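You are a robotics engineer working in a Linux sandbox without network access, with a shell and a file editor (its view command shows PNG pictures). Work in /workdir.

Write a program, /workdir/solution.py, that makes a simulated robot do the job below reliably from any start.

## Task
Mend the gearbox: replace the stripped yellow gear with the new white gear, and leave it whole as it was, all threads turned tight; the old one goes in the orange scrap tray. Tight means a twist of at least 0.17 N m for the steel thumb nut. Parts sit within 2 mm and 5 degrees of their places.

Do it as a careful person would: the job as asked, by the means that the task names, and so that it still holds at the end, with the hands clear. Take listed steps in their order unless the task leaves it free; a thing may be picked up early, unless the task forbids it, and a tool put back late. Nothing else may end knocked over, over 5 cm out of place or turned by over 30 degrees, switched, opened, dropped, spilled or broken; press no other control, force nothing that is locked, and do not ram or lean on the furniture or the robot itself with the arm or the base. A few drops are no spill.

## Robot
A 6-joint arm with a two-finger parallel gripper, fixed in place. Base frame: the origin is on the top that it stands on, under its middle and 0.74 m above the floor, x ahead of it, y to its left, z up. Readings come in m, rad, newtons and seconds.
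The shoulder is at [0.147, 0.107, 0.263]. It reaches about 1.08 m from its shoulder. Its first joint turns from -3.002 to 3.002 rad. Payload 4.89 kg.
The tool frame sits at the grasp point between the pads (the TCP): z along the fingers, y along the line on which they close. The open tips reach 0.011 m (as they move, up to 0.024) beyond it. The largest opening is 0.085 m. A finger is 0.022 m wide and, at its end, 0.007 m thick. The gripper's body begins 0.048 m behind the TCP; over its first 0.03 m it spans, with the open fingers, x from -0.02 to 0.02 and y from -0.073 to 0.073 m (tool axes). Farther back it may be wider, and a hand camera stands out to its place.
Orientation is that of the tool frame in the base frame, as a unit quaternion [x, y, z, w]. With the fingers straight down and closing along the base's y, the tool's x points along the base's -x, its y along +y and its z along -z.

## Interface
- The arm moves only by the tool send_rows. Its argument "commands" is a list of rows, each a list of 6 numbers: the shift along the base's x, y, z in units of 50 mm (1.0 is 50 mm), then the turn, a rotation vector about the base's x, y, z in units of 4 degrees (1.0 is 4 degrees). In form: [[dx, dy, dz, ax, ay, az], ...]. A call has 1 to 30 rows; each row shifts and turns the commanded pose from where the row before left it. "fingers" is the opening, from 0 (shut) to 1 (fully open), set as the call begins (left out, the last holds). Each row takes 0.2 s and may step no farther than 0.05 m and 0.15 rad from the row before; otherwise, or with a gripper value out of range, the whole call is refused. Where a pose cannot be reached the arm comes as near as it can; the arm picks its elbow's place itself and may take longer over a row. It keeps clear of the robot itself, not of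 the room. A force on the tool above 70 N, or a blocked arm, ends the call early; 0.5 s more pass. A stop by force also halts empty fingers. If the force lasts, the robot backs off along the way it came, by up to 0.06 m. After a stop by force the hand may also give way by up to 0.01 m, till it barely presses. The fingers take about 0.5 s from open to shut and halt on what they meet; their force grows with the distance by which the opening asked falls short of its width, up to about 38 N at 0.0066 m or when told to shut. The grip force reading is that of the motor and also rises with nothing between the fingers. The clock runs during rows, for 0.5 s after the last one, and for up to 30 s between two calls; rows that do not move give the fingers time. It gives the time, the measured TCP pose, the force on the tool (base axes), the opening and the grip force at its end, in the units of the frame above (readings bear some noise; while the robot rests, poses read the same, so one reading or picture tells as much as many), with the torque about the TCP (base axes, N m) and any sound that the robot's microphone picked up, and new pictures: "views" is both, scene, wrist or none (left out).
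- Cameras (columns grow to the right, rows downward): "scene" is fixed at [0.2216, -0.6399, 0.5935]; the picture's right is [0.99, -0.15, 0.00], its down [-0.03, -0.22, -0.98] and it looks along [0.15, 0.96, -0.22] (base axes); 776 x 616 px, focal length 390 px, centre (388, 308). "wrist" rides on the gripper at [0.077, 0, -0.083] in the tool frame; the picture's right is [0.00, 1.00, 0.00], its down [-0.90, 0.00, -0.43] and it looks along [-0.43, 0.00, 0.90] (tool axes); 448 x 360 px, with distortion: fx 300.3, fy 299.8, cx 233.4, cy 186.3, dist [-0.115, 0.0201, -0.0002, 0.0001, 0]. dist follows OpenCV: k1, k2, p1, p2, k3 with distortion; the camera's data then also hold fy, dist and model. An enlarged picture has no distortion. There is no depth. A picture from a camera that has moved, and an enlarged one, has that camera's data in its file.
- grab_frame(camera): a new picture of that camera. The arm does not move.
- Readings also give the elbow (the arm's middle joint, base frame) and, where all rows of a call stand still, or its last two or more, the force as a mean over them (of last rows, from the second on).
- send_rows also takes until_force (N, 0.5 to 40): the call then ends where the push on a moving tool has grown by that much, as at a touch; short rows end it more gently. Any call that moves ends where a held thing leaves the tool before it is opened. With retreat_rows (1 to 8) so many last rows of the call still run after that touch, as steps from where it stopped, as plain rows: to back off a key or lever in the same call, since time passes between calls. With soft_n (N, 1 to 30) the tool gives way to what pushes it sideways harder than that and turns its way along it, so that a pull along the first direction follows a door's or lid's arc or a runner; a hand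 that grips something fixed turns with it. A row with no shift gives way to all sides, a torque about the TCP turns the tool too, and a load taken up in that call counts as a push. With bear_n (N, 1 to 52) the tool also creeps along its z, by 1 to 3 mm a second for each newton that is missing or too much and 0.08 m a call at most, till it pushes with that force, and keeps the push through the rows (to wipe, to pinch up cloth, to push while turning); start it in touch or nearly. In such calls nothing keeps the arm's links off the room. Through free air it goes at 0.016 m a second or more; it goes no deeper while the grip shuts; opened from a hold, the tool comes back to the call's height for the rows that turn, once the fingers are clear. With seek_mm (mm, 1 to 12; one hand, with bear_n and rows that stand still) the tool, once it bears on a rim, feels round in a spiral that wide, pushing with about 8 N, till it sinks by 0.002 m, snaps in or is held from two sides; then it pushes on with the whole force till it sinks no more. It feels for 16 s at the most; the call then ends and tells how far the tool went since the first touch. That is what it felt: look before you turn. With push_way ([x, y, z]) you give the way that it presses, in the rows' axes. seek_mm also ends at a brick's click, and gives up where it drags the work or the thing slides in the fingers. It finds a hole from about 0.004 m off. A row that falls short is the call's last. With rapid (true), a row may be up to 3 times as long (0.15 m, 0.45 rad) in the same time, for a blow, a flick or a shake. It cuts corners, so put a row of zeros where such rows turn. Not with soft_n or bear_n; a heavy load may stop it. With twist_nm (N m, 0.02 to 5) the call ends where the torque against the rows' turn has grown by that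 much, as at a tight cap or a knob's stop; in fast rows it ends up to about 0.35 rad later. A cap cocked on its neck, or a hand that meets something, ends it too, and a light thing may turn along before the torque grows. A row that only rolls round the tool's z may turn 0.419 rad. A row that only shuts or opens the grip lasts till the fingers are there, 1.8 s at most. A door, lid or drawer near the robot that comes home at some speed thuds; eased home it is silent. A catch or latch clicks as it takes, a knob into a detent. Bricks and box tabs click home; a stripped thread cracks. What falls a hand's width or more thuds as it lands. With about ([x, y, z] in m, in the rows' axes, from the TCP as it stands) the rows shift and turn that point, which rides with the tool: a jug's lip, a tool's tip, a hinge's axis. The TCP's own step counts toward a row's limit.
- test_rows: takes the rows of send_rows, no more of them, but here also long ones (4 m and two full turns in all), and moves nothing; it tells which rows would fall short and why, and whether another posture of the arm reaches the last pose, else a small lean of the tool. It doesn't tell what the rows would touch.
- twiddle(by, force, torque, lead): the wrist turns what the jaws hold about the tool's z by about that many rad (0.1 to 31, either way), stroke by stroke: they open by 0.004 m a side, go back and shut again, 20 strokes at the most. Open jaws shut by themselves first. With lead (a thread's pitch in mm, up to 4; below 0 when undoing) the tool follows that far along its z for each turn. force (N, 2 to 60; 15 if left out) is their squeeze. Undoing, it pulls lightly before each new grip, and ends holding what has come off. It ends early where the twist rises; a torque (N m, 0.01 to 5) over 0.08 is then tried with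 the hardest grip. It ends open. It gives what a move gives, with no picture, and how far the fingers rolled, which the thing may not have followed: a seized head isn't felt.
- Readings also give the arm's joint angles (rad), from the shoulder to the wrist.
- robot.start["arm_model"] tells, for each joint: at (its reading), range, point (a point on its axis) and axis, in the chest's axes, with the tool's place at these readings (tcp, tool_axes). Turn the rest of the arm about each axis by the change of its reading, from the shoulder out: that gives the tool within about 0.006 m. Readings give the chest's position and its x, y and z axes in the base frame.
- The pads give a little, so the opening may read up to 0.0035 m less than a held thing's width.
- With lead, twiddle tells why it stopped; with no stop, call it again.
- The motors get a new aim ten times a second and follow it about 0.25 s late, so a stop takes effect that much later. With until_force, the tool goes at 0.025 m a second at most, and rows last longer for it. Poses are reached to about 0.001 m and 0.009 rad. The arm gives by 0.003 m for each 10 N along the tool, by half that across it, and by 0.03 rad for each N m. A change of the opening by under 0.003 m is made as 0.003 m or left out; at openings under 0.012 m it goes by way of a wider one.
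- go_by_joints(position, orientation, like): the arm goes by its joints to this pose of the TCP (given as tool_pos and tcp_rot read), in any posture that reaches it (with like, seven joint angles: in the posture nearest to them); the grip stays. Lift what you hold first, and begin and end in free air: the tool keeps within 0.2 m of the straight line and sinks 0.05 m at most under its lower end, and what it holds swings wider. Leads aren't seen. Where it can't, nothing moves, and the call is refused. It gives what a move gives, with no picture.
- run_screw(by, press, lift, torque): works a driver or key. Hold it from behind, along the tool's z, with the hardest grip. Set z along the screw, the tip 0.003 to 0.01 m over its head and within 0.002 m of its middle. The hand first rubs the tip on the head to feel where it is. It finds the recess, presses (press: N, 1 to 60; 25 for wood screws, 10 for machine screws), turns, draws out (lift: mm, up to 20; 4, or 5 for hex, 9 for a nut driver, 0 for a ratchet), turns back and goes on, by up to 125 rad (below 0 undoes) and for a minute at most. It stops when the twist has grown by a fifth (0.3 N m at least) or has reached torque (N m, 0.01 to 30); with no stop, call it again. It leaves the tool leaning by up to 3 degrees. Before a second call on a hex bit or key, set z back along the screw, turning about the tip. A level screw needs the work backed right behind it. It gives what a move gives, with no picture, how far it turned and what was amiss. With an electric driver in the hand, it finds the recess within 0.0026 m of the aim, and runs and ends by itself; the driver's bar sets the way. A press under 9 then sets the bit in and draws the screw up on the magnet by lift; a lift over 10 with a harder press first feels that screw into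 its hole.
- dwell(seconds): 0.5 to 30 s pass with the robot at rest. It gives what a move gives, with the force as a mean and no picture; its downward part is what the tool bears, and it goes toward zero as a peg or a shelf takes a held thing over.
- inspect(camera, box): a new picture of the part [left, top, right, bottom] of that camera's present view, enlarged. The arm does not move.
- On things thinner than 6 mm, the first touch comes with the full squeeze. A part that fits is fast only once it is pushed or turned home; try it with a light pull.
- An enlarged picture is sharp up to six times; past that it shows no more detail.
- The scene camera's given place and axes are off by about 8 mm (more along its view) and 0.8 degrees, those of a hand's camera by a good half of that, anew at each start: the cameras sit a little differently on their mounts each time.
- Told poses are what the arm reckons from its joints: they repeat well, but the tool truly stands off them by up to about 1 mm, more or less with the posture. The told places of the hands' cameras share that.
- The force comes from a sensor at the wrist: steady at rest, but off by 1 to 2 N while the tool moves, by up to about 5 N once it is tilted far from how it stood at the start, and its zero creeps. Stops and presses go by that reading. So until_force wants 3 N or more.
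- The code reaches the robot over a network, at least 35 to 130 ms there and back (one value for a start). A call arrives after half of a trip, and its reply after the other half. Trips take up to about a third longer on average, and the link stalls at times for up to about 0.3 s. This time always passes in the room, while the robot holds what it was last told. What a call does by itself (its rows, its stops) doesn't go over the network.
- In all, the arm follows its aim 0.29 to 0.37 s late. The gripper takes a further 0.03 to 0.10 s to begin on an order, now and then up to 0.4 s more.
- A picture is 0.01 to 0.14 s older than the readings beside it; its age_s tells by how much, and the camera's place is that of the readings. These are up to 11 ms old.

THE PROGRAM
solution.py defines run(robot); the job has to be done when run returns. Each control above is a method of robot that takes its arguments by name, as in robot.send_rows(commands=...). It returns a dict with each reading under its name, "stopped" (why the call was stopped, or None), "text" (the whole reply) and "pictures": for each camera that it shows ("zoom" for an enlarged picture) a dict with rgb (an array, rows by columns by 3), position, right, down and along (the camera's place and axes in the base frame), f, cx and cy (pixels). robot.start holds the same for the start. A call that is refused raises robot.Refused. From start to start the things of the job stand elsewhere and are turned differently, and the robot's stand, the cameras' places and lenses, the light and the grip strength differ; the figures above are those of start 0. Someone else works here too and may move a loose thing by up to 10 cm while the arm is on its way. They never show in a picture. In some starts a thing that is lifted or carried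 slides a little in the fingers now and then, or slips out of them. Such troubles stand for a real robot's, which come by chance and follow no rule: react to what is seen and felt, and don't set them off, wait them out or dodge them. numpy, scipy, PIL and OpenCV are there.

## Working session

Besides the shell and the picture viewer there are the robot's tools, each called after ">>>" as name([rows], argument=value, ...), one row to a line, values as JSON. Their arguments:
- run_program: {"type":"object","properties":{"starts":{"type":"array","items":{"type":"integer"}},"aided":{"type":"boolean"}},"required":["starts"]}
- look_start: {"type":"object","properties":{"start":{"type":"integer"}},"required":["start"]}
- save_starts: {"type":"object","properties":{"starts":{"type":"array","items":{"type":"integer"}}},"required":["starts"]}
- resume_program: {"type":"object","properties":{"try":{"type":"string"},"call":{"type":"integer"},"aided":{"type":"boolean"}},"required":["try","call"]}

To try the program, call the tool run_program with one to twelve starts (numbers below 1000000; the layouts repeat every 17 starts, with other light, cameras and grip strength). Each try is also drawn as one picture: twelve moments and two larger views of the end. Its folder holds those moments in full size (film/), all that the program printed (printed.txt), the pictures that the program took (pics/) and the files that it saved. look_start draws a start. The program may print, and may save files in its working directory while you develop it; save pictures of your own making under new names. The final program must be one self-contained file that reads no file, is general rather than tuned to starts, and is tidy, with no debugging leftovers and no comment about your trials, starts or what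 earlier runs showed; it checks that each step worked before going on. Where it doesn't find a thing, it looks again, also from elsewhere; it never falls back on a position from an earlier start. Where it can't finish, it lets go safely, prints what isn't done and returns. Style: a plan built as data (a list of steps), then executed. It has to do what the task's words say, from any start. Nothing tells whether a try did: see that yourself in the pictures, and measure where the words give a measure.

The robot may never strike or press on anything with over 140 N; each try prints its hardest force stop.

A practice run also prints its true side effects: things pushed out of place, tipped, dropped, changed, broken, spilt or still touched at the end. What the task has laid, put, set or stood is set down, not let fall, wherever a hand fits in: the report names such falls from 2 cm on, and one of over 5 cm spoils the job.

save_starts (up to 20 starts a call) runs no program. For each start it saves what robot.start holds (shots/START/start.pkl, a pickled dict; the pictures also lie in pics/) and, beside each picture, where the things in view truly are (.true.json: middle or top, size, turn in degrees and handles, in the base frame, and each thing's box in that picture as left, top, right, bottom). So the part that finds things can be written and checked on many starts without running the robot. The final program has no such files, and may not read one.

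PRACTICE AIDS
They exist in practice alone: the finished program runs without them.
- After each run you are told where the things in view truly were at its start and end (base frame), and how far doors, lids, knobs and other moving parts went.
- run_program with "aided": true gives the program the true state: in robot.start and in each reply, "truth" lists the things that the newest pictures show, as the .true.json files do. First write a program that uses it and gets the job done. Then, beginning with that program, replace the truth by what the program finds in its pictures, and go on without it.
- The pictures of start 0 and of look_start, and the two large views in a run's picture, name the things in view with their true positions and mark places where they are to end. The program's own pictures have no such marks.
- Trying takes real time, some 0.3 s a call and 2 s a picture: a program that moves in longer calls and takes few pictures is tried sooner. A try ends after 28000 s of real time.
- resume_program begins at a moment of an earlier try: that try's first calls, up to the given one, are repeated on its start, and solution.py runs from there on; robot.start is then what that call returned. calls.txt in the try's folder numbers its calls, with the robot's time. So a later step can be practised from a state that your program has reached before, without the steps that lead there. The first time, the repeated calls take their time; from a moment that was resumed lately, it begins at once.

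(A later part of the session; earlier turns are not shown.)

View /workdir/v/scenes0.png

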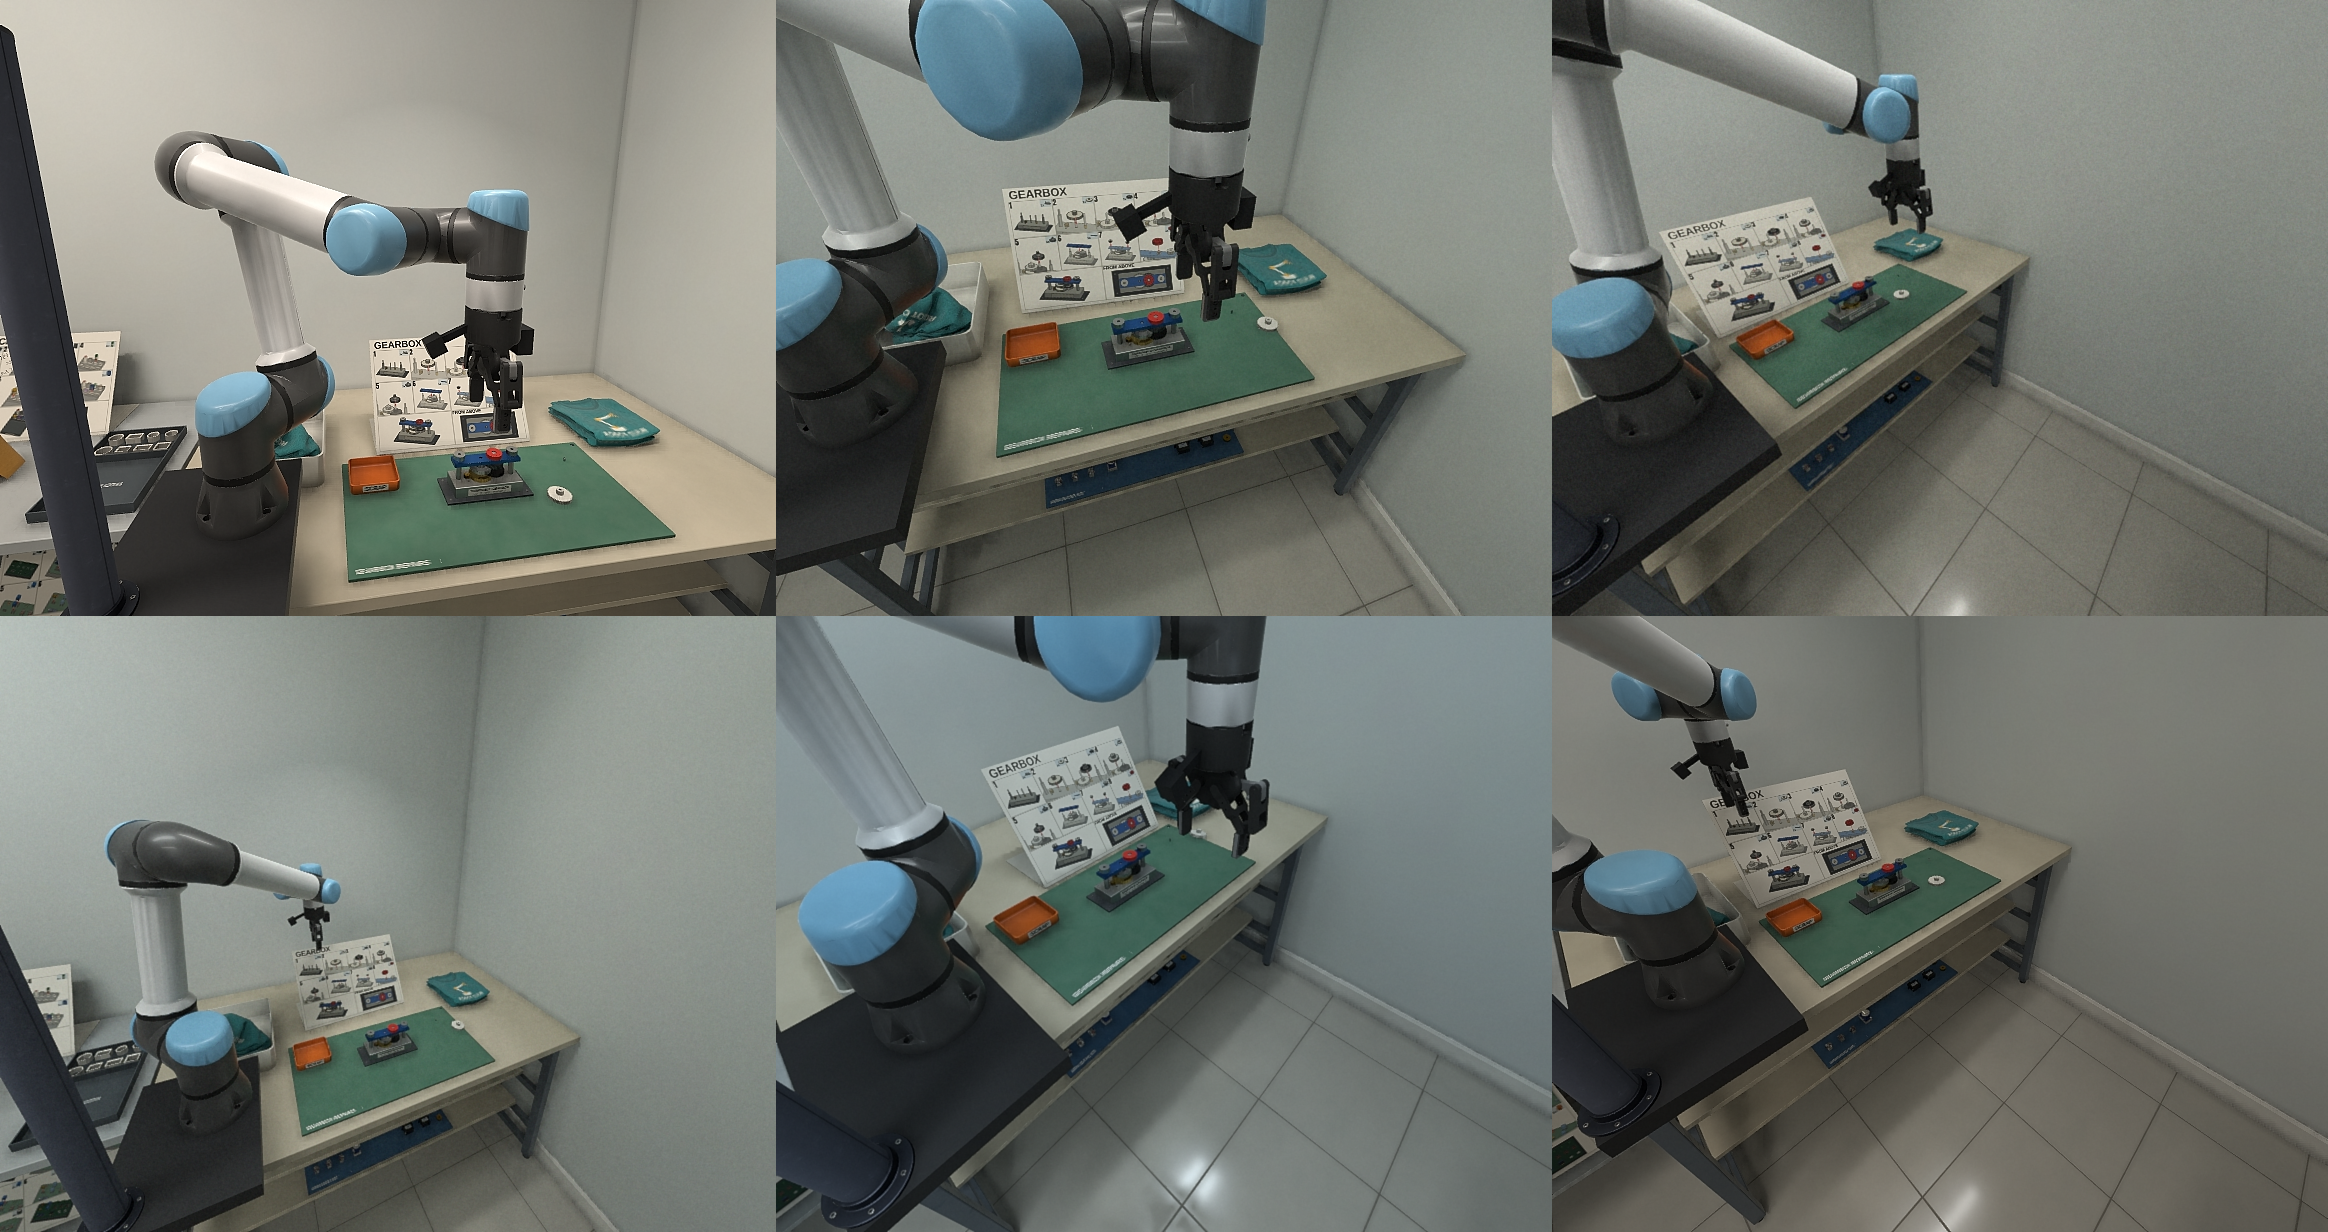

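View /workdir/v/s0crop.png

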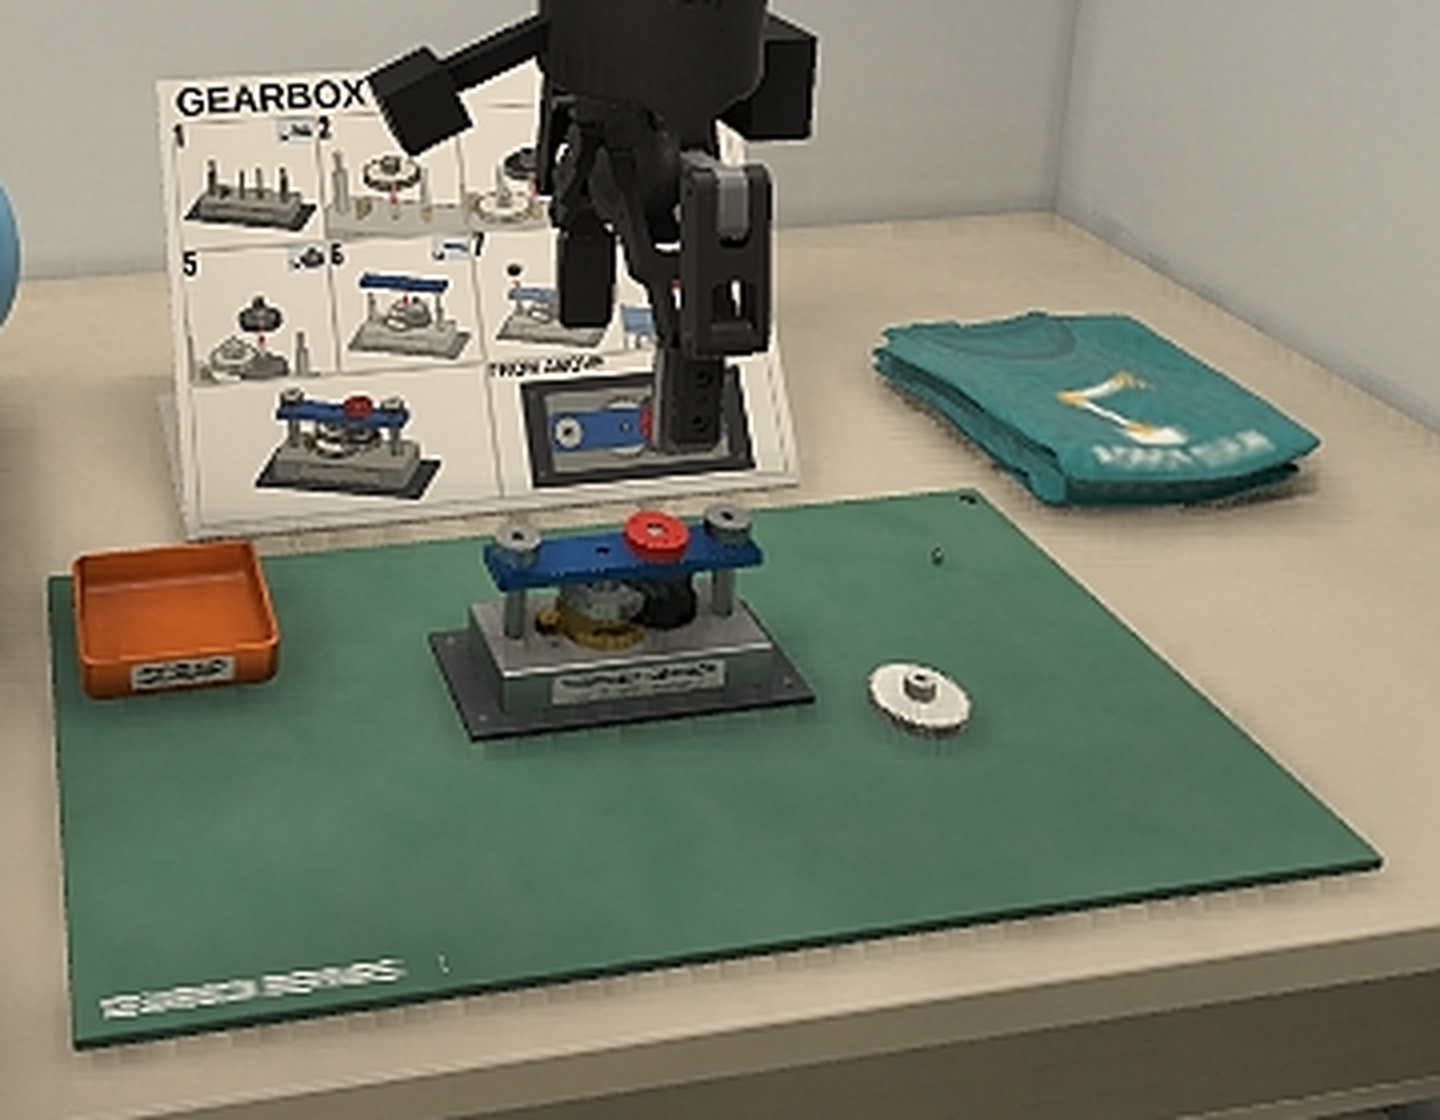

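View /workdir/v/scenes1.png

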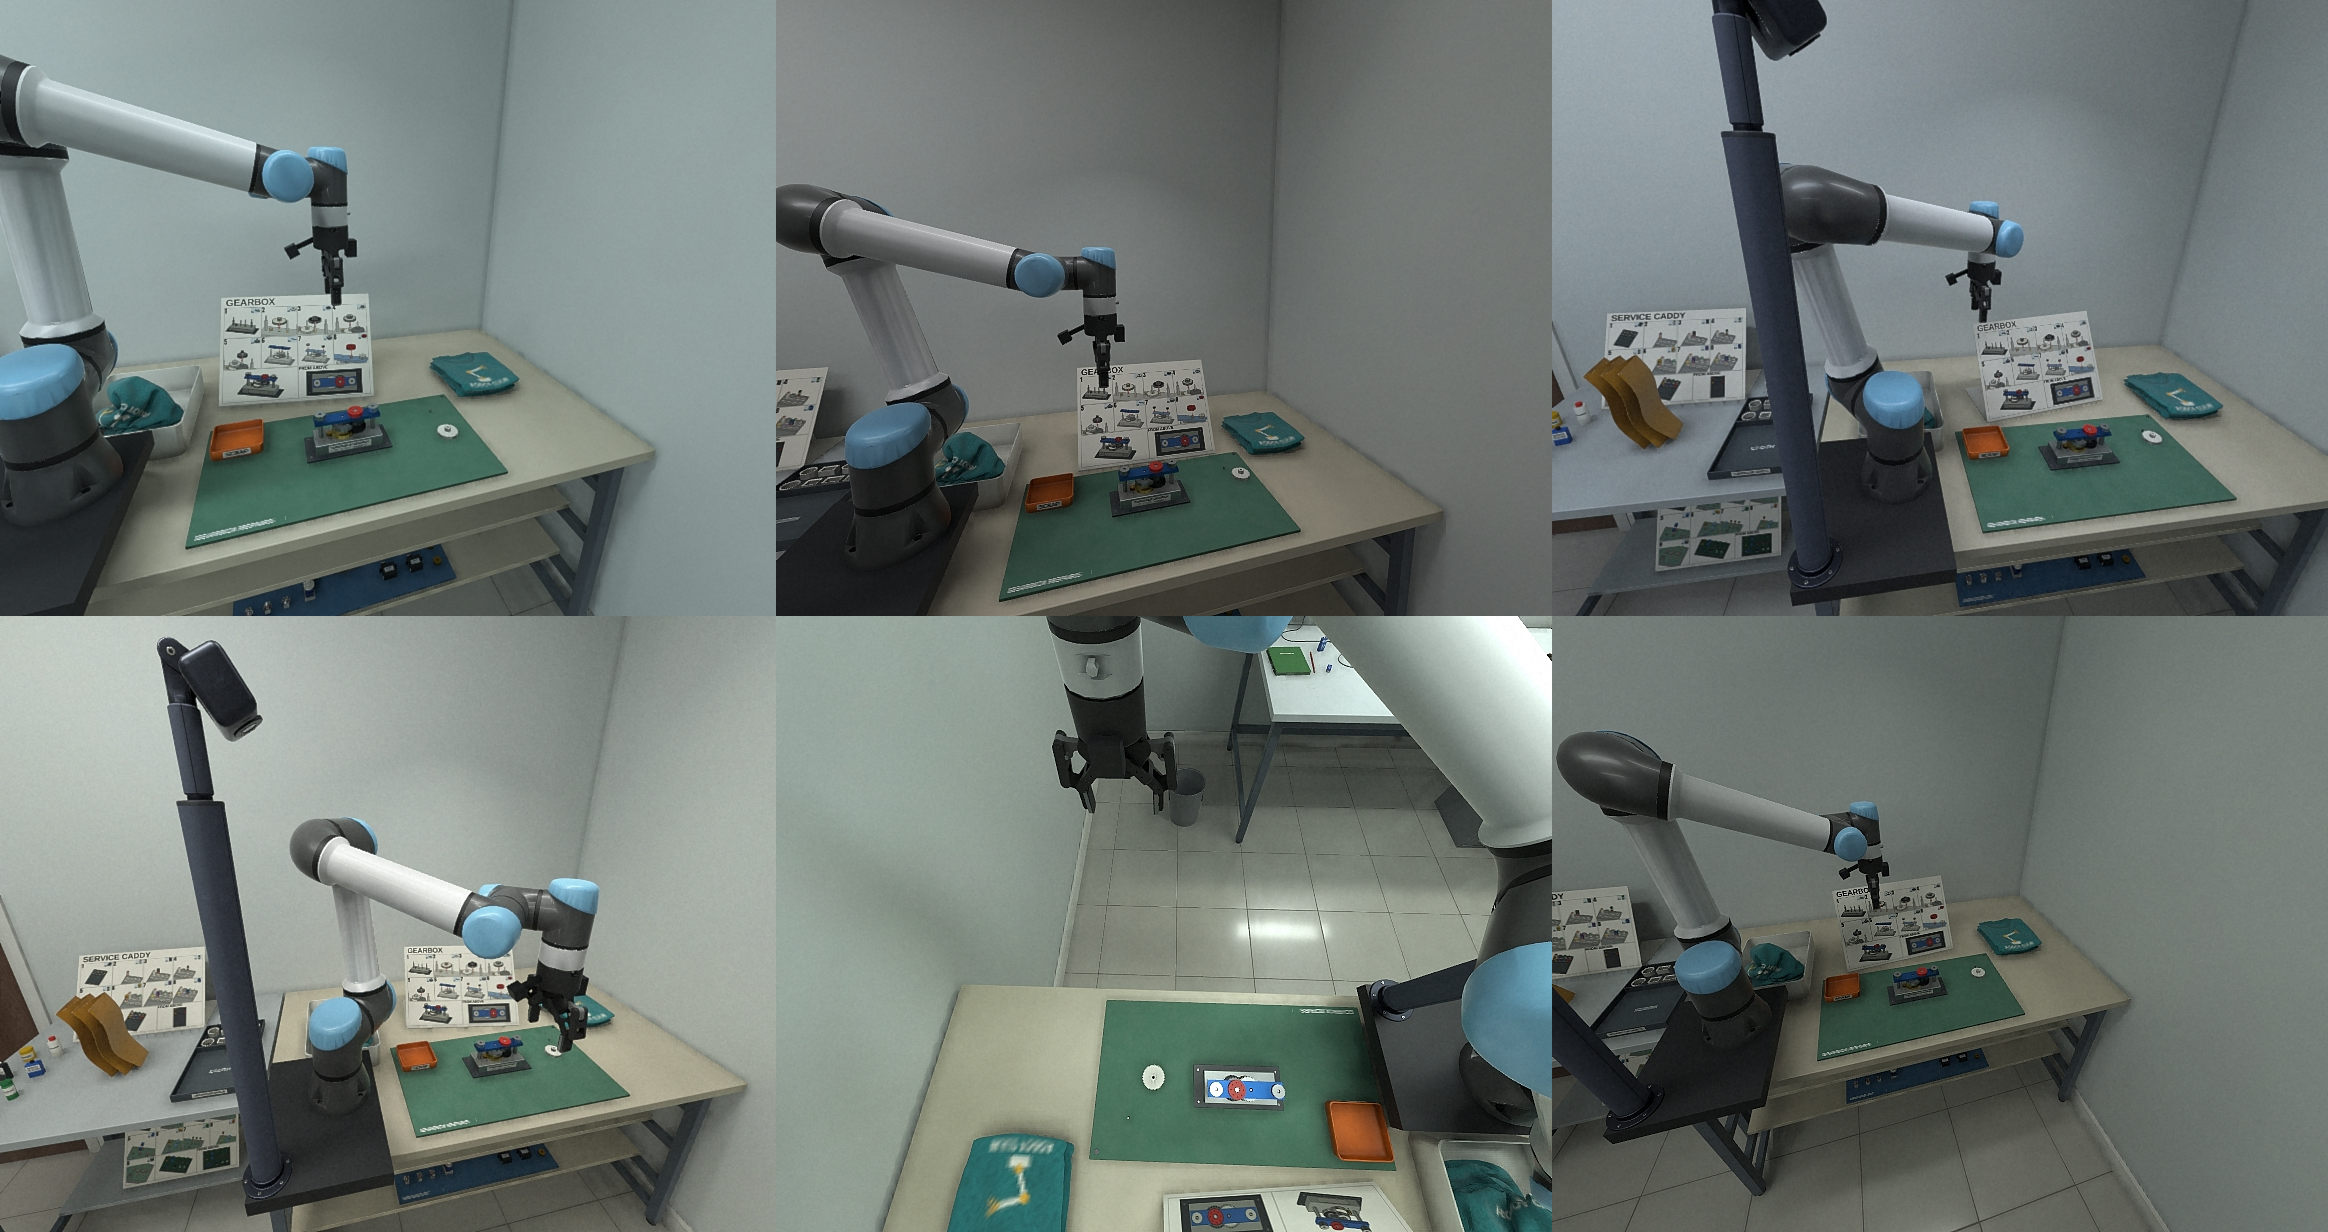

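>>> look_start(start=10)

```text
clock: 0.0
tool_pos: [-0.2789, -0.7242, 0.4456]
tcp_rot: [0.0, 1.0, -0.001, 0.0]
force: [0.0, 0.0, 0.0]
moment: [0.0, 0.0, 0.0]
gripper_width: 0.0851
finger_force: 0.0
joint angles: [-2.178, 0.88, 0.0, 0.29, 1.169, 1.571, -2.178]
elbow: [-0.121, -0.2731, 0.5338]
chest position: [0.0001, -0.0002, 0.263]
chest axes: [[1.0, 0.0004, 0.0], [-0.0004, 1.0, 0.0], [0.0, 0.0, 1.0]]
pictures: runs/002_start10/pics/000_scene.png, runs/002_start10/pics/000_wrist.png
```

```bash
cd /workdir; cat shots/10/pics/*.true.json; echo; cat shots/10/pics/000_scene.json; python3 -c "
import pickle
d=pickle.load(open('shots/10/start.pkl','rb'));print(d['text']);print(d['arm_model'])"
```

```text
{"time_s": 0.0, "things": [{"name": "new white gear", "centre": [0.082, -0.68, 0.017], "size": [0.047, 0.047, 0.018], "yaw": 102.0, "tilt": 0, "foot_top_z": [0.008, 0.026], "box": [366, 449, 389, 474]}, {"name": "black gear", "centre": [0.095, -0.514, 0.059], "size": [0.045, 0.045, 0.018], "yaw": -90.0, "tilt": 0, "foot_top_z": [0.05, 0.068], "box": [447, 459, 464, 486]}, {"name": "aluminium gear", "centre": [0.095, -0.484, 0.068], "size": [0.043, 0.043, 0.018], "yaw": -90.0, "tilt": 0, "foot_top_z": [0.059, 0.077], "box": [464, 460, 480, 486]}, {"name": "steel output gear", "centre": [0.095, -0.514, 0.082], "size": [0.039, 0.039, 0.027], "yaw": -90.0, "tilt": 0, "foot_top_z": [0.068, 0.095], "box": [451, 461, 465, 485]}, {"name": "blue gear cover", "centre": [0.095, -0.495, 0.082], "size": [0.148, 0.03, 0.008], "yaw": -90.0, "tilt": 0, "foot_top_z": [0.078, 0.086], "box": [431, 464, 508, 484]}, {"name": "red output disc", "centre": [0.095, -0.514, 0.092], "size": [0.034, 0.034, 0.009], "yaw": -90.0, "tilt": 0, "foot_top_z": [0.087, 0.096], "box": [452, 464, 470, 484]},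 {"name": "steel thumb nut", "centre": [0.095, -0.435, 0.093], "size": [0.024, 0.024, 0.014], "yaw": -90.0, "tilt": 0, "foot_top_z": [0.086, 0.1], "box": [495, 468, 509, 483]}, {"name": "steel thumb nut", "centre": [0.095, -0.555, 0.093], "size": [0.024, 0.024, 0.014], "yaw": -90.0, "tilt": 0, "foot_top_z": [0.086, 0.1], "box": [433, 466, 447, 481]}, {"name": "gear scrap", "top": [0.165, -0.255, 0.012], "size": [0.104, 0.094], "yaw": -90.0}]}{"time_s": 0.0, "things": [{"name": "new white gear", "centre": [0.082, -0.68, 0.017], "size": [0.047, 0.047, 0.018], "yaw": 102.0, "tilt": 0, "foot_top_z": [0.008, 0.026], "box": [242, 251, 265, 270]}, {"name": "black gear", "centre": [0.095, -0.514, 0.059], "size": [0.045, 0.045, 0.018], "yaw": -90.0, "tilt": 0, "foot_top_z": [0.05, 0.068], "box": [321, 268, 333, 280]}, {"name": "aluminium gear", "centre": [0.095, -0.484, 0.068], "size": [0.043, 0.043, 0.018], "yaw": -90.0, "tilt": 0, "foot_top_z": [0.059, 0.077]}, {"name": "steel output gear", "centre": [0.095, -0.514, 0.082], "size": [0.039, 0.039, 0.027], "yaw": -90.0, "tilt": 0, "foot_top_z": [0.068, 0.095], "box": [325, 275, 340, 293]}, {"name": "blue gear cover", "centre": [0.095, -0.495, 0.082], "size": [0.148, 0.03, 0.008], "yaw": -90.0, "tilt": 0, "foot_top_z": [0.078, 0.086], "box": [308, 280, 336, 294]}, {"name": "red output disc", "centre": [0.095, -0.514, 0.092], "size": [0.034, 0.034, 0.009], "yaw": -90.0, "tilt": 0, "foot_top_z": [0.087, 0.096], "box": [328, 282, 342, 298]}, {"name": "steel thumb nut", "centre": [0.095, -0.435, 0.093], "size": [0.024, 0.024, 0.014], "yaw": -90.0, "tilt": 0, "foot_top_z": [0.086, 0.1]}, {"name": "steel thumb nut", "centre": [0.095, -0.555, 0.093], "size": [0.024, 0.024, 0.014], "yaw": -90.0, "tilt": 0, "foot_top_z": [0.086, 0.1], "box":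 [311, 285, 324, 298]}, {"name": "gear scrap", "top": [0.165, -0.255, 0.012], "size": [0.104, 0.094], "yaw": -90.0}]}
{"position": [0.0457, -0.6502, 0.7463], "right": [-0.0505, 0.9987, 0.0], "down": [0.9119, 0.0461, -0.4078], "along": [-0.4073, -0.0206, -0.913], "f": 292.9, "cx": 388.0, "cy": 308.0, "age_s": 0.032}clock: 0.0
tool_pos: [-0.2789, -0.7242, 0.4456]
tcp_rot: [0.0, 1.0, -0.001, 0.0]
force: [0.0, 0.0, 0.0]
moment: [0.0, 0.0, 0.0]
gripper_width: 0.0851
finger_force: 0.0
joint angles: [-2.178, 0.88, 0.0, 0.29, 1.169, 1.571, -2.178]
elbow: [-0.121, -0.2731, 0.5338]
chest position: [0.0001, -0.0002, 0.263]
chest axes: [[1.0, 0.0004, 0.0], [-0.0004, 1.0, 0.0], [0.0, 0.0, 1.0]]
{'at': [-2.17747, 0.87877, 0.0, 0.28972, 1.1692, 1.5701, -2.17782], 'range': [[-2.96706, 2.96706], [-1.65806, 1.95477], [0.0, 0.0], [0.03491, 2.86234], [-1.15192, 4.76475], [-2.96706, 2.96706], [-3.05433, 3.05433]], 'point': [[0.06, 0.0, 0.0], [0.1734, -0.0787, 0.0], [0.1734, -0.0787, 0.0], [-0.1208, -0.2728, 0.2712], [-0.3265, -0.5692, 0.4247], [-0.2222, -0.6416, 0.4247], [-0.2792, -0.7238, 0.3247]], 'axis': [[0.0, 0.0, 1.0], [0.8215, -0.5702, 0.0], [0.0, 0.0, 0.0], [0.8215, -0.5702, 0.0], [-0.8215, 0.5702, 0.0], [0.5702, 0.8215, -0.0006], [0.0002, -0.0009, -1.0]], 'slides': [False, False, False, False, False, False, False], 'tcp': [-0.2791, -0.7239, 0.1827], 'tool_axes': [[-1.0, -0.0003, -0.0002], [-0.0003, 1.0, -0.0009], [0.0002, -0.0009, -1.0]]}
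```

>>> save_starts(starts=[17,18,19,20,21,27,44,61,1000,1001,1002,1003,50010,123456,999999,777777,31,32,33,25])

```text
shots/17: start.pkl, pics/000_scene.true.json, pics/000_wrist.true.json
shots/18: start.pkl, pics/000_scene.true.json, pics/000_wrist.true.json
shots/19: start.pkl, pics/000_scene.true.json, pics/000_wrist.true.json
shots/20: start.pkl, pics/000_scene.true.json, pics/000_wrist.true.json
shots/21: start.pkl, pics/000_scene.true.json, pics/000_wrist.true.json
shots/27: start.pkl, pics/000_scene.true.json, pics/000_wrist.true.json
shots/44: start.pkl, pics/000_scene.true.json, pics/000_wrist.true.json
shots/61: start.pkl, pics/000_scene.true.json, pics/000_wrist.true.json
shots/1000: start.pkl, pics/000_scene.true.json, pics/000_wrist.true.json
shots/1001: start.pkl, pics/000_scene.true.json, pics/000_wrist.true.json
shots/1002: start.pkl, pics/000_scene.true.json, pics/000_wrist.true.json
shots/1003: start.pkl, pics/000_scene.true.json, pics/000_wrist.true.json
shots/50010: start.pkl, pics/000_scene.true.json, pics/000_wrist.true.json
shots/123456: start.pkl, pics/000_scene.true.json, pics/000_wrist.true.json
shots/999999: start.pkl, pics/000_scene.true.json, pics/000_wrist.true.json
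shots/777777: start.pkl, pics/000_scene.true.json, pics/000_wrist.true.json
shots/31: start.pkl, pics/000_scene.true.json, pics/000_wrist.true.json
shots/32: start.pkl, pics/000_scene.true.json, pics/000_wrist.true.json
shots/33: start.pkl, pics/000_scene.true.json, pics/000_wrist.true.json
shots/25: start.pkl, pics/000_scene.true.json, pics/000_wrist.true.json
```

View /workdir/runs/002_start10/pics/000_scene.png

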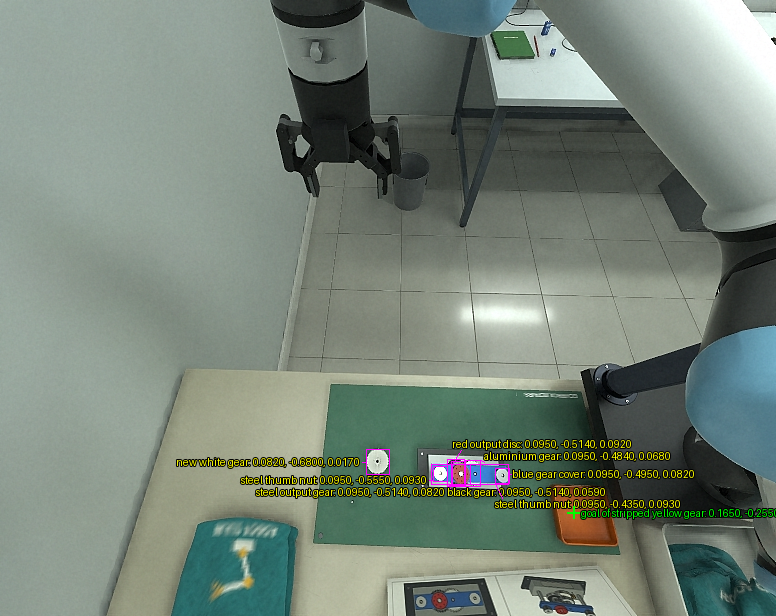

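View /workdir/v/scenes2.png

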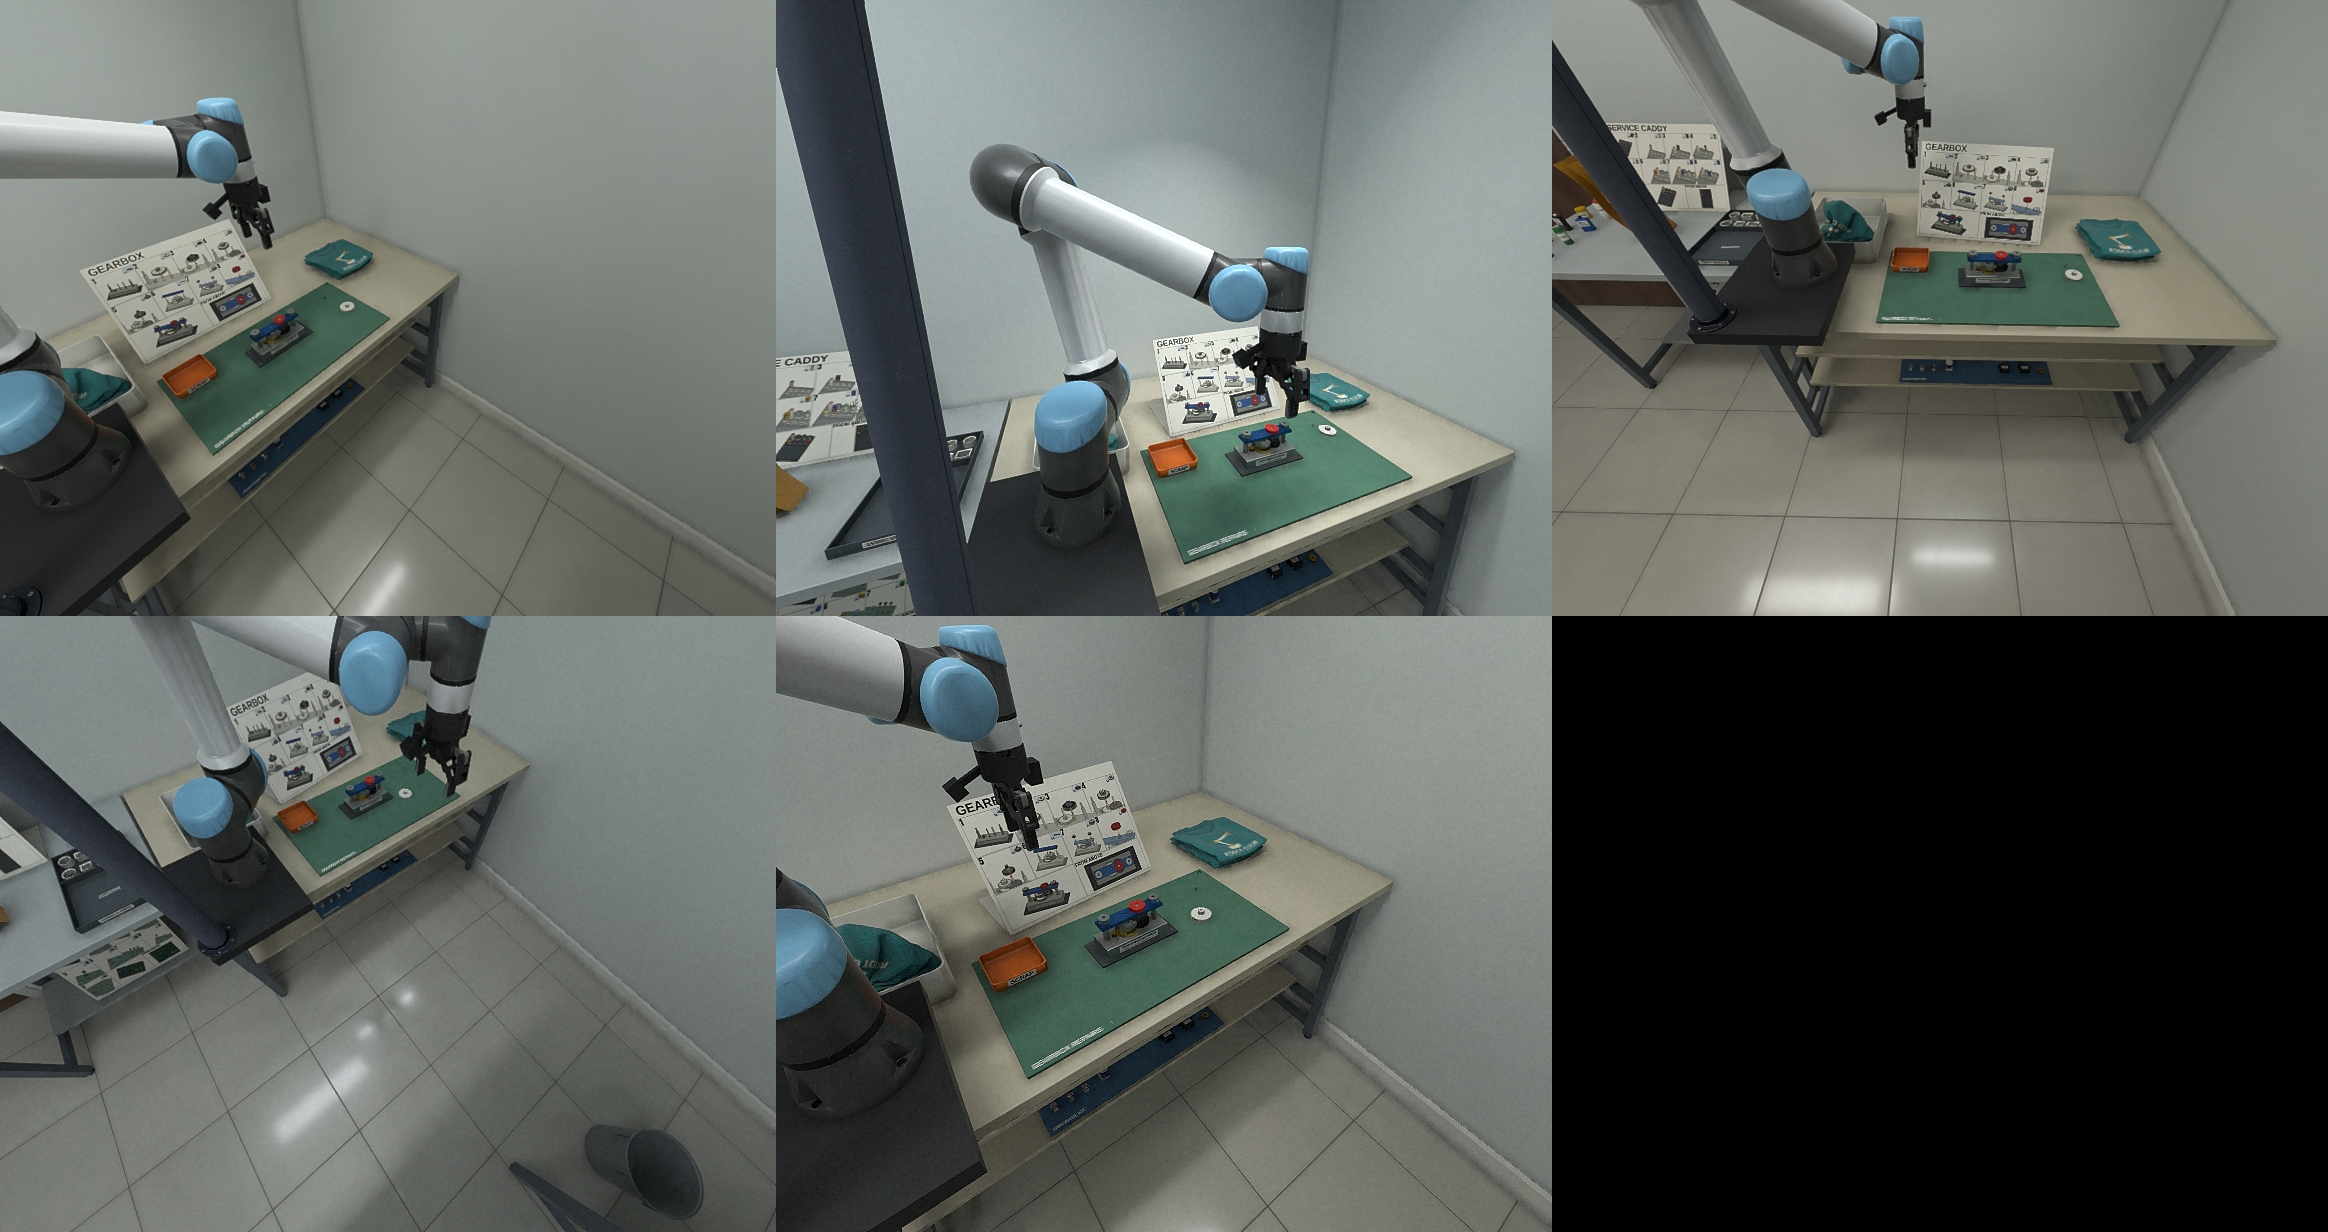

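```bash
cd /workdir; python3 -c "
import pickle,json
for s in [0,17,1,18,2,19,3,20,4,21,10,27,44,61,1000,1001,1002,1003,50010,123456,999999,777777,31,32,33,25]:
    d=pickle.load(open(f'shots/{s}/start.pkl','rb'))
    t={th['name']:th for th in json.load(open(f'shots/{s}/pics/000_scene.true.json'))['things']}
    p=d['pictures']
    print(s,s%17,d['tool_pos'],p['scene']['position'],p['scene']['f'],p['wrist']['f'],[ (t[n]['centre'],t[n]['yaw']) for n in ('new white gear','red output disc') if n in t])
"
```

```text
0 0 [0.441, -0.1369, 0.3286] [ 0.2216 -0.6399  0.5935] 389.9 300.3 [([0.695, 0.044, 0.017], 160.0), ([0.564, 0.095, 0.092], 0.0)]
17 0 [0.4634, -0.0814, 0.3394] [ 0.2226 -0.4923  0.5893] 371.9 300.3 [([0.695, 0.044, 0.017], 160.0), ([0.564, 0.095, 0.092], 0.0)]
1 1 [0.5493, -0.1414, 0.3235] [ 0.4024 -0.4921  0.5895] 375.6 300.3 [([0.842, 0.092, 0.017], -145.0), ([0.564, 0.095, 0.092], 0.0)]
18 1 [0.5344, -0.2691, 0.322] [ 0.0582 -0.4965  0.5903] 301.8 300.3 [([0.842, 0.092, 0.017], -145.0), ([0.564, 0.095, 0.092], 0.0)]
2 2 [0.6246, -0.0565, 0.29] [ 0.0568 -0.6445  0.59  ] 341.5 300.3 [([0.695, 0.059, 0.017], -111.0), ([0.564, 0.095, 0.092], 0.0)]
19 2 [0.4619, 0.2085, 0.2948] [ 0.2224 -0.6399  0.5947] 300.0 300.3 [([0.695, 0.059, 0.017], -111.0), ([0.564, 0.095, 0.092], 0.0)]
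3 3 [0.39, 0.4255, 0.2964] [ 0.224  -0.641   0.7523] 294.6 300.3 [([0.84, 0.1, 0.017], 24.0), ([0.564, 0.095, 0.092], 0.0)]
20 3 [0.4429, 0.168, 0.2699] [ 0.0571 -0.6449  0.7501] 395.2 300.3 [([0.84, 0.1, 0.017], 24.0), ([0.564, 0.095, 0.092], 0.0)]
4 4 [0.4382, -0.2243, 0.3172] [ 0.0557 -0.4947  0.5889] 382.0 300.3 [([0.864, 0.122, 0.015], 55.0), ([0.564, 0.095, 0.092], 0.0)]
21 4 [0.5235, -0.2723, 0.306] [0.404  0.4952 0.7475] 338.4 300.3 [([0.864, 0.122, 0.015], 55.0), ([0.564, 0.095, 0.092], 0.0)]
10 10 [-0.2789, -0.7242, 0.4456] [ 0.0457 -0.6502  0.7463] 292.9 300.3 [([0.082, -0.68, 0.017], 102.0), ([0.095, -0.514, 0.092], -90.0)]
27 10 [0.0237, -0.5093, 0.3648] [ 0.2163 -0.6503  0.746 ] 307.1 300.3 [([0.082, -0.68, 0.017], 102.0), ([0.095, -0.514, 0.092], -90.0)]
44 10 [0.1823, -0.5267, 0.3612] [ 0.3964 -0.646   0.7469] 317.3 300.3 [([0.082, -0.68, 0.017], 102.0), ([0.095, -0.514, 0.092], -90.0)]
61 10 [0.3202, -0.2975, 0.2683] [ 0.0555 -0.5008  0.7469] 341.3 300.3 [([0.082, -0.68, 0.017], 102.0), ([0.095, -0.514, 0.092], -90.0)]
1000 14 [0.5655, -0.2087, 0.3256] [ 0.0538 -0.6421  0.5902] 396.5 300.3 [([0.791, 0.112, 0.017], 73.0), ([0.564, 0.095, 0.092], 0.0)]
1001 15 [0.4564, 0.2899, 0.2931] [ 0.3972 -0.6436  0.748 ] 383.1 300.3 [([0.687, 0.042, 0.017], 50.0), ([0.564, 0.095, 0.092], 0.0)]
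1002 16 [0.4633, 0.3267, 0.3235] [ 0.0546 -0.4925  0.5901] 394.7 300.3 [([0.721, 0.069, 0.017], 139.0), ([0.564, 0.095, 0.092], 0.0)]
1003 0 [0.4478, 0.2023, 0.3229] [ 0.2206 -0.6397  0.5944] 306.2 300.3 [([0.695, 0.044, 0.017], 160.0), ([0.564, 0.095, 0.092], 0.0)]
50010 13 [0.5891, 0.0906, 0.2795] [ 0.0524 -0.6399  0.5944] 375.5 300.3 [([0.799, 0.123, 0.017], -9.0), ([0.564, 0.095, 0.092], 0.0)]
123456 2 [0.4715, 0.0159, 0.3138] [ 0.057  -0.6463  0.589 ] 299.9 300.3 [([0.695, 0.059, 0.017], -111.0), ([0.564, 0.095, 0.092], 0.0)]
999999 8 [0.611, 0.0693, 0.2765] [ 0.0599 -0.4957  0.593 ] 281.8 300.3 [([0.787, 0.129, 0.017], -128.0), ([0.564, 0.095, 0.092], 0.0)]
777777 10 [-0.2974, -0.7167, 0.4457] [ 0.2134 -0.6483  0.7479] 298.5 300.3 [([0.082, -0.68, 0.017], 102.0), ([0.095, -0.514, 0.092], -90.0)]
31 14 [0.5416, -0.3522, 0.3289] [ 0.0568 -0.4961  0.5889] 333.4 300.3 [([0.791, 0.112, 0.017], 73.0), ([0.564, 0.095, 0.092], 0.0)]
32 15 [0.4341, 0.1365, 0.305] [ 0.0519 -0.6397  0.5952] 317.4 300.3 [([0.687, 0.042, 0.017], 51.0), ([0.564, 0.095, 0.092], 0.0)]
33 16 [0.5457, -0.0966, 0.3089] [ 0.0557 -0.6459  0.7481] 334.6 300.3 [([0.721, 0.069, 0.017], 139.0), ([0.564, 0.095, 0.092], 0.0)]
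25 8 [0.5493, -0.0611, 0.3403] [ 0.0519 -0.492   0.5894] 325.3 300.3 [([0.787, 0.129, 0.017], -128.0), ([0.564, 0.095, 0.092], 0.0)]
```

```bash
mkdir -p /workdir/dev; cd /workdir; cat > dev/base.py <<'EOF'
import numpy as np, cv2, pickle, time
from scipy.spatial.transform import Rotation as Rot

def down(yaw, tilt=0.0):
    return Rot.from_euler('z', yaw) * Rot.from_euler('y', tilt) * Rot.from_matrix(np.diag([-1., 1., -1.]))

class Arm:
    def __init__(s, robot):
        s.r = robot; s.last = robot.start; s.n = 0
    @property
    def pos(s): return np.array(s.last['tool_pos'])
    @property
    def rot(s): return Rot.from_quat(s.last['tcp_rot'])
    def log(s, tag=''):
        l = s.last
        print(tag, 't=%.1f' % l['clock'], 'p', l['tool_pos'], 'q', l['tcp_rot'], 'F', l['force'], 'M', l['moment'], 'w', l['gripper_width'], 'ff', l['finger_force'], 'j7', l['joint angles'][-1], 'stop', l['stopped'])
    def rows(s, rows, **kw):
        s.last = s.r.send_rows(commands=[list(map(float, r)) for r in rows], **kw)
        return s.last
    def move(s, p=None, R=None, step=0.04, turn=0.14, hold=1, **kw):
        d = np.zeros(3) if p is None else np.array(p) - s.pos
        w = np.zeros(3) if R is None else (R * s.rot.inv()).as_rotvec()
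        n = int(max(1, np.ceil(np.linalg.norm(d) / step), np.ceil(np.linalg.norm(w) / turn)))
        rows = [np.r_[d / n / 0.05, np.degrees(w) / n / 4]] * n + [np.zeros(6)] * hold
        for i in range(0, len(rows), 30):
            s.rows(rows[i:i + 30], **kw)
        return s.last
    def shot(s, name, box=None, cam='wrist'):
        if box is None:
            r = s.r.grab_frame(camera=cam); p = r['pictures'][cam]
        else:
            r = s.r.inspect(camera=cam, box=[int(b) for b in box]); p = r['pictures']['zoom']
        pickle.dump({'pic': p, 'pos': s.pos, 'quat': s.last['tcp_rot'], 'truth': r.get('truth')}, open(name + '.pkl', 'wb'))
        cv2.imwrite(name + '.png', p['rgb'][..., ::-1])
        return p
EOF
cat dev/base.py > solution.py; cat >> solution.py <<'EOF'

def run(robot):
    a = Arm(robot)
    a.move([0.545, 0.095, 0.22], down(0)); a.log('above')
    print(a.last['text'])
    p = a.shot('top0'); print({k: v for k, v in p.items() if k != 'rgb'})
    p = a.shot('top0_z', [133, 100, 333, 300]); print({k: v for k, v in p.items() if k != 'rgb'}, p['rgb'].shape)
    a.move([0.545, 0.095, 0.15], down(np.pi/2)); a.log('yaw90')
    a.shot('side')
    p = a.shot('side_z', [83, 66, 383, 306]); print({k: v for k, v in p.items() if k != 'rgb'}, p['rgb'].shape)
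    p = a.shot('side_z2', [183, 126, 283, 206]); print({k: v for k, v in p.items() if k != 'rgb'}, p['rgb'].shape)
    a.move([0.545, 0.0, 0.13], down(np.pi/2)); a.log('yaw90')
    a.move([0.545, 0.03, 0.10], down(np.pi/2, -0.75)); a.log('tilt')
    a.shot('low')
    a.shot('low_z', [83, 66, 383, 306])
    a.move([0.50, 0.15, 0.25], down(np.pi/2, -0.5)); a.log('leaf')
    a.shot('leaf')
    a.shot('leaf_a', [0, 0, 224, 180]); a.shot('leaf_b', [224, 0, 448, 180]); a.shot('leaf_c', [0, 120, 224, 300]); a.shot('leaf_d', [224, 120, 448, 300])
EOF
```

```text
(no output)
```

>>> run_program(starts=[0], aided=true)

```text
start 0: the program ran to its end; ended at 12 s after 17 calls; force stops 0; side effects: none; picture: runs/004_start0/film.png
truly, at the start (base frame, m): new white gear middle [0.695, 0.044, 0.017], turned 160.0 degrees; black gear middle [0.564, 0.095, 0.059], turned 0.0 degrees; aluminium gear middle [0.534, 0.095, 0.068], turned 0.0 degrees; steel output gear middle [0.564, 0.095, 0.082], turned 0.0 degrees; blue gear cover middle [0.545, 0.095, 0.082], turned 0.0 degrees; red output disc middle [0.564, 0.095, 0.092], turned 0.0 degrees; steel thumb nut middle [0.485, 0.095, 0.093], turned 0.0 degrees; steel thumb nut middle [0.605, 0.095, 0.093], turned 0.0 degrees; stripped yellow gear middle [0.534, 0.095, 0.05], turned 0.0 degrees; gear scrap top [0.305, 0.165, 0.012], turned 0.0 degrees; gearbox housing middle [0.545, 0.095, 0.053], turned 0.0 degrees; green work board middle [0.545, 0.075, 0.009], turned 0.0 degrees
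truly, at the end (base frame, m): new white gear middle [0.695, 0.044, 0.017], turned 160.0 degrees; black gear middle [0.564, 0.095, 0.059], turned 0.0 degrees; aluminium gear middle [0.534, 0.095, 0.068], turned 0.0 degrees; steel output gear middle [0.564, 0.095, 0.082], turned 0.0 degrees; blue gear cover middle [0.545, 0.095, 0.082], turned 0.0 degrees; red output disc middle [0.564, 0.095, 0.092], turned 0.0 degrees; steel thumb nut middle [0.485, 0.095, 0.093], turned 0.0 degrees; steel thumb nut middle [0.605, 0.095, 0.093], turned 0.0 degrees; stripped yellow gear middle [0.534, 0.095, 0.05], turned 0.0 degrees; gear scrap top [0.305, 0.165, 0.012], turned 0.0 degrees; gearbox housing middle [0.545, 0.095, 0.053], turned 0.0 degrees; green work board middle [0.545, 0.075, 0.009], turned 0.0 degrees; gearbox leaflet middle [0.536, 0.359, 0.133], turned 0.0 degrees; orange scrap tray middle [0.305, 0.165, 0.021], turned 0.0 degrees
above t=2.3 p [0.5454, 0.0952, 0.2202] q [0.001, 1.0, 0.0, -0.001] F [0.2, 0.6, -0.8] M [-0.08, 0.02, 0.01] w 0.0852 ff 0.1 j7 -0.079 stop None
clock: 2.3
tool_pos: [0.5454, 0.0952, 0.2202]
tcp_rot: [0.001, 1.0, 0.0, -0.001]
force: [0.2, 0.6, -0.8]
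moment: [-0.08, 0.02, 0.01]
gripper_width: 0.0852
finger_force: 0.1
joint angles: [-0.08, 0.126, 0.0, 2.047, 2.173, 1.571, -0.079]
elbow: [0.114, 0.0029, 0.6851]
joints allow a turn about the tool's z of: [3.142, -2.967]
chest position: [0.0001, -0.0001, 0.263]
chest axes: [[1.0, 0.0001, 0.0], [-0.0001, 1.0, 0.0], [0.0, 0.0, 1.0]]
{'position': array([0.4689, 0.096 , 0.3034]), 'right': array([0.0013, 1.    , 0.0012]), 'down': array([ 0.9036, -0.0017,  0.4286]), 'along': array([ 4.286e-01,  5.000e-04, -9.036e-01]), 'f': 300.3, 'cx': 233.4, 'cy': 186.3, 'fy': 299.8, 'dist': array([-1.15e-01,  2.01e-02, -2.00e-04,  1.00e-04,  0.00e+00]), 'model': 'radial', 'age_s': 0.016}
{'position': array([0.4689, 0.0959, 0.3034]), 'right': array([0.0014, 1.    , 0.0015]), 'down': array([ 0.9035, -0.0019,  0.4288]), 'along': array([ 4.288e-01,  8.000e-04, -9.035e-01]), 'f': 522.9, 'cx': 224.7, 'cy': 153.8, 'age_s': 0.03} (358, 448, 3)
yaw90 t=5.8 p [0.5454, 0.0951, 0.1496] q [0.707, -0.707, -0.001, -0.001] F [-0.6, 0.8, 0.0] M [-0.12, -0.08, 0.01] w 0.0852 ff 0.0 j7 -1.653 stop None
{'position': array([0.5457, 0.0187, 0.2323]), 'right': array([-1.e+00, -5.e-04,  2.e-03]), 'down': array([4.000e-04, 9.016e-01, 4.326e-01]), 'along': array([-0.0021,  0.4326, -0.9016]), 'f': 426.2, 'cx': 224.5, 'cy': 179.5, 'age_s': 0.048} (358, 448, 3)
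{'position': array([0.5457, 0.0187, 0.2323]), 'right': array([-1.e+00, -3.e-04,  2.e-03]), 'down': array([6.000e-04, 9.016e-01, 4.326e-01]), 'along': array([-0.002 ,  0.4326, -0.9016]), 'f': 1333.6, 'cx': 225.7, 'cy': 270.3, 'age_s': 0.038} (358, 448, 3)
yaw90 t=7.5 p [0.5447, -0.0008, 0.1299] q [-0.707, 0.708, 0.001, 0.001] F [-0.1, 0.9, -0.2] M [-0.14, 0.0, 0.0] w 0.0852 ff 0.1 j7 -1.854 stop None
tilt t=9.6 p [0.5454, 0.03, 0.0997] q [0.66, -0.656, -0.258, -0.259] F [-0.3, -1.6, -0.9] M [0.28, 0.0, -0.05] w 0.0852 ff 0.1 j7 -2.26 stop None
leaf t=11.6 p [0.4997, 0.1495, 0.2502] q [-0.684, 0.687, 0.173, 0.177] F [1.0, -1.3, -1.2] M [0.25, 0.15, 0.04] w 0.0852 ff 0.1 j7 -1.829 stop None
```

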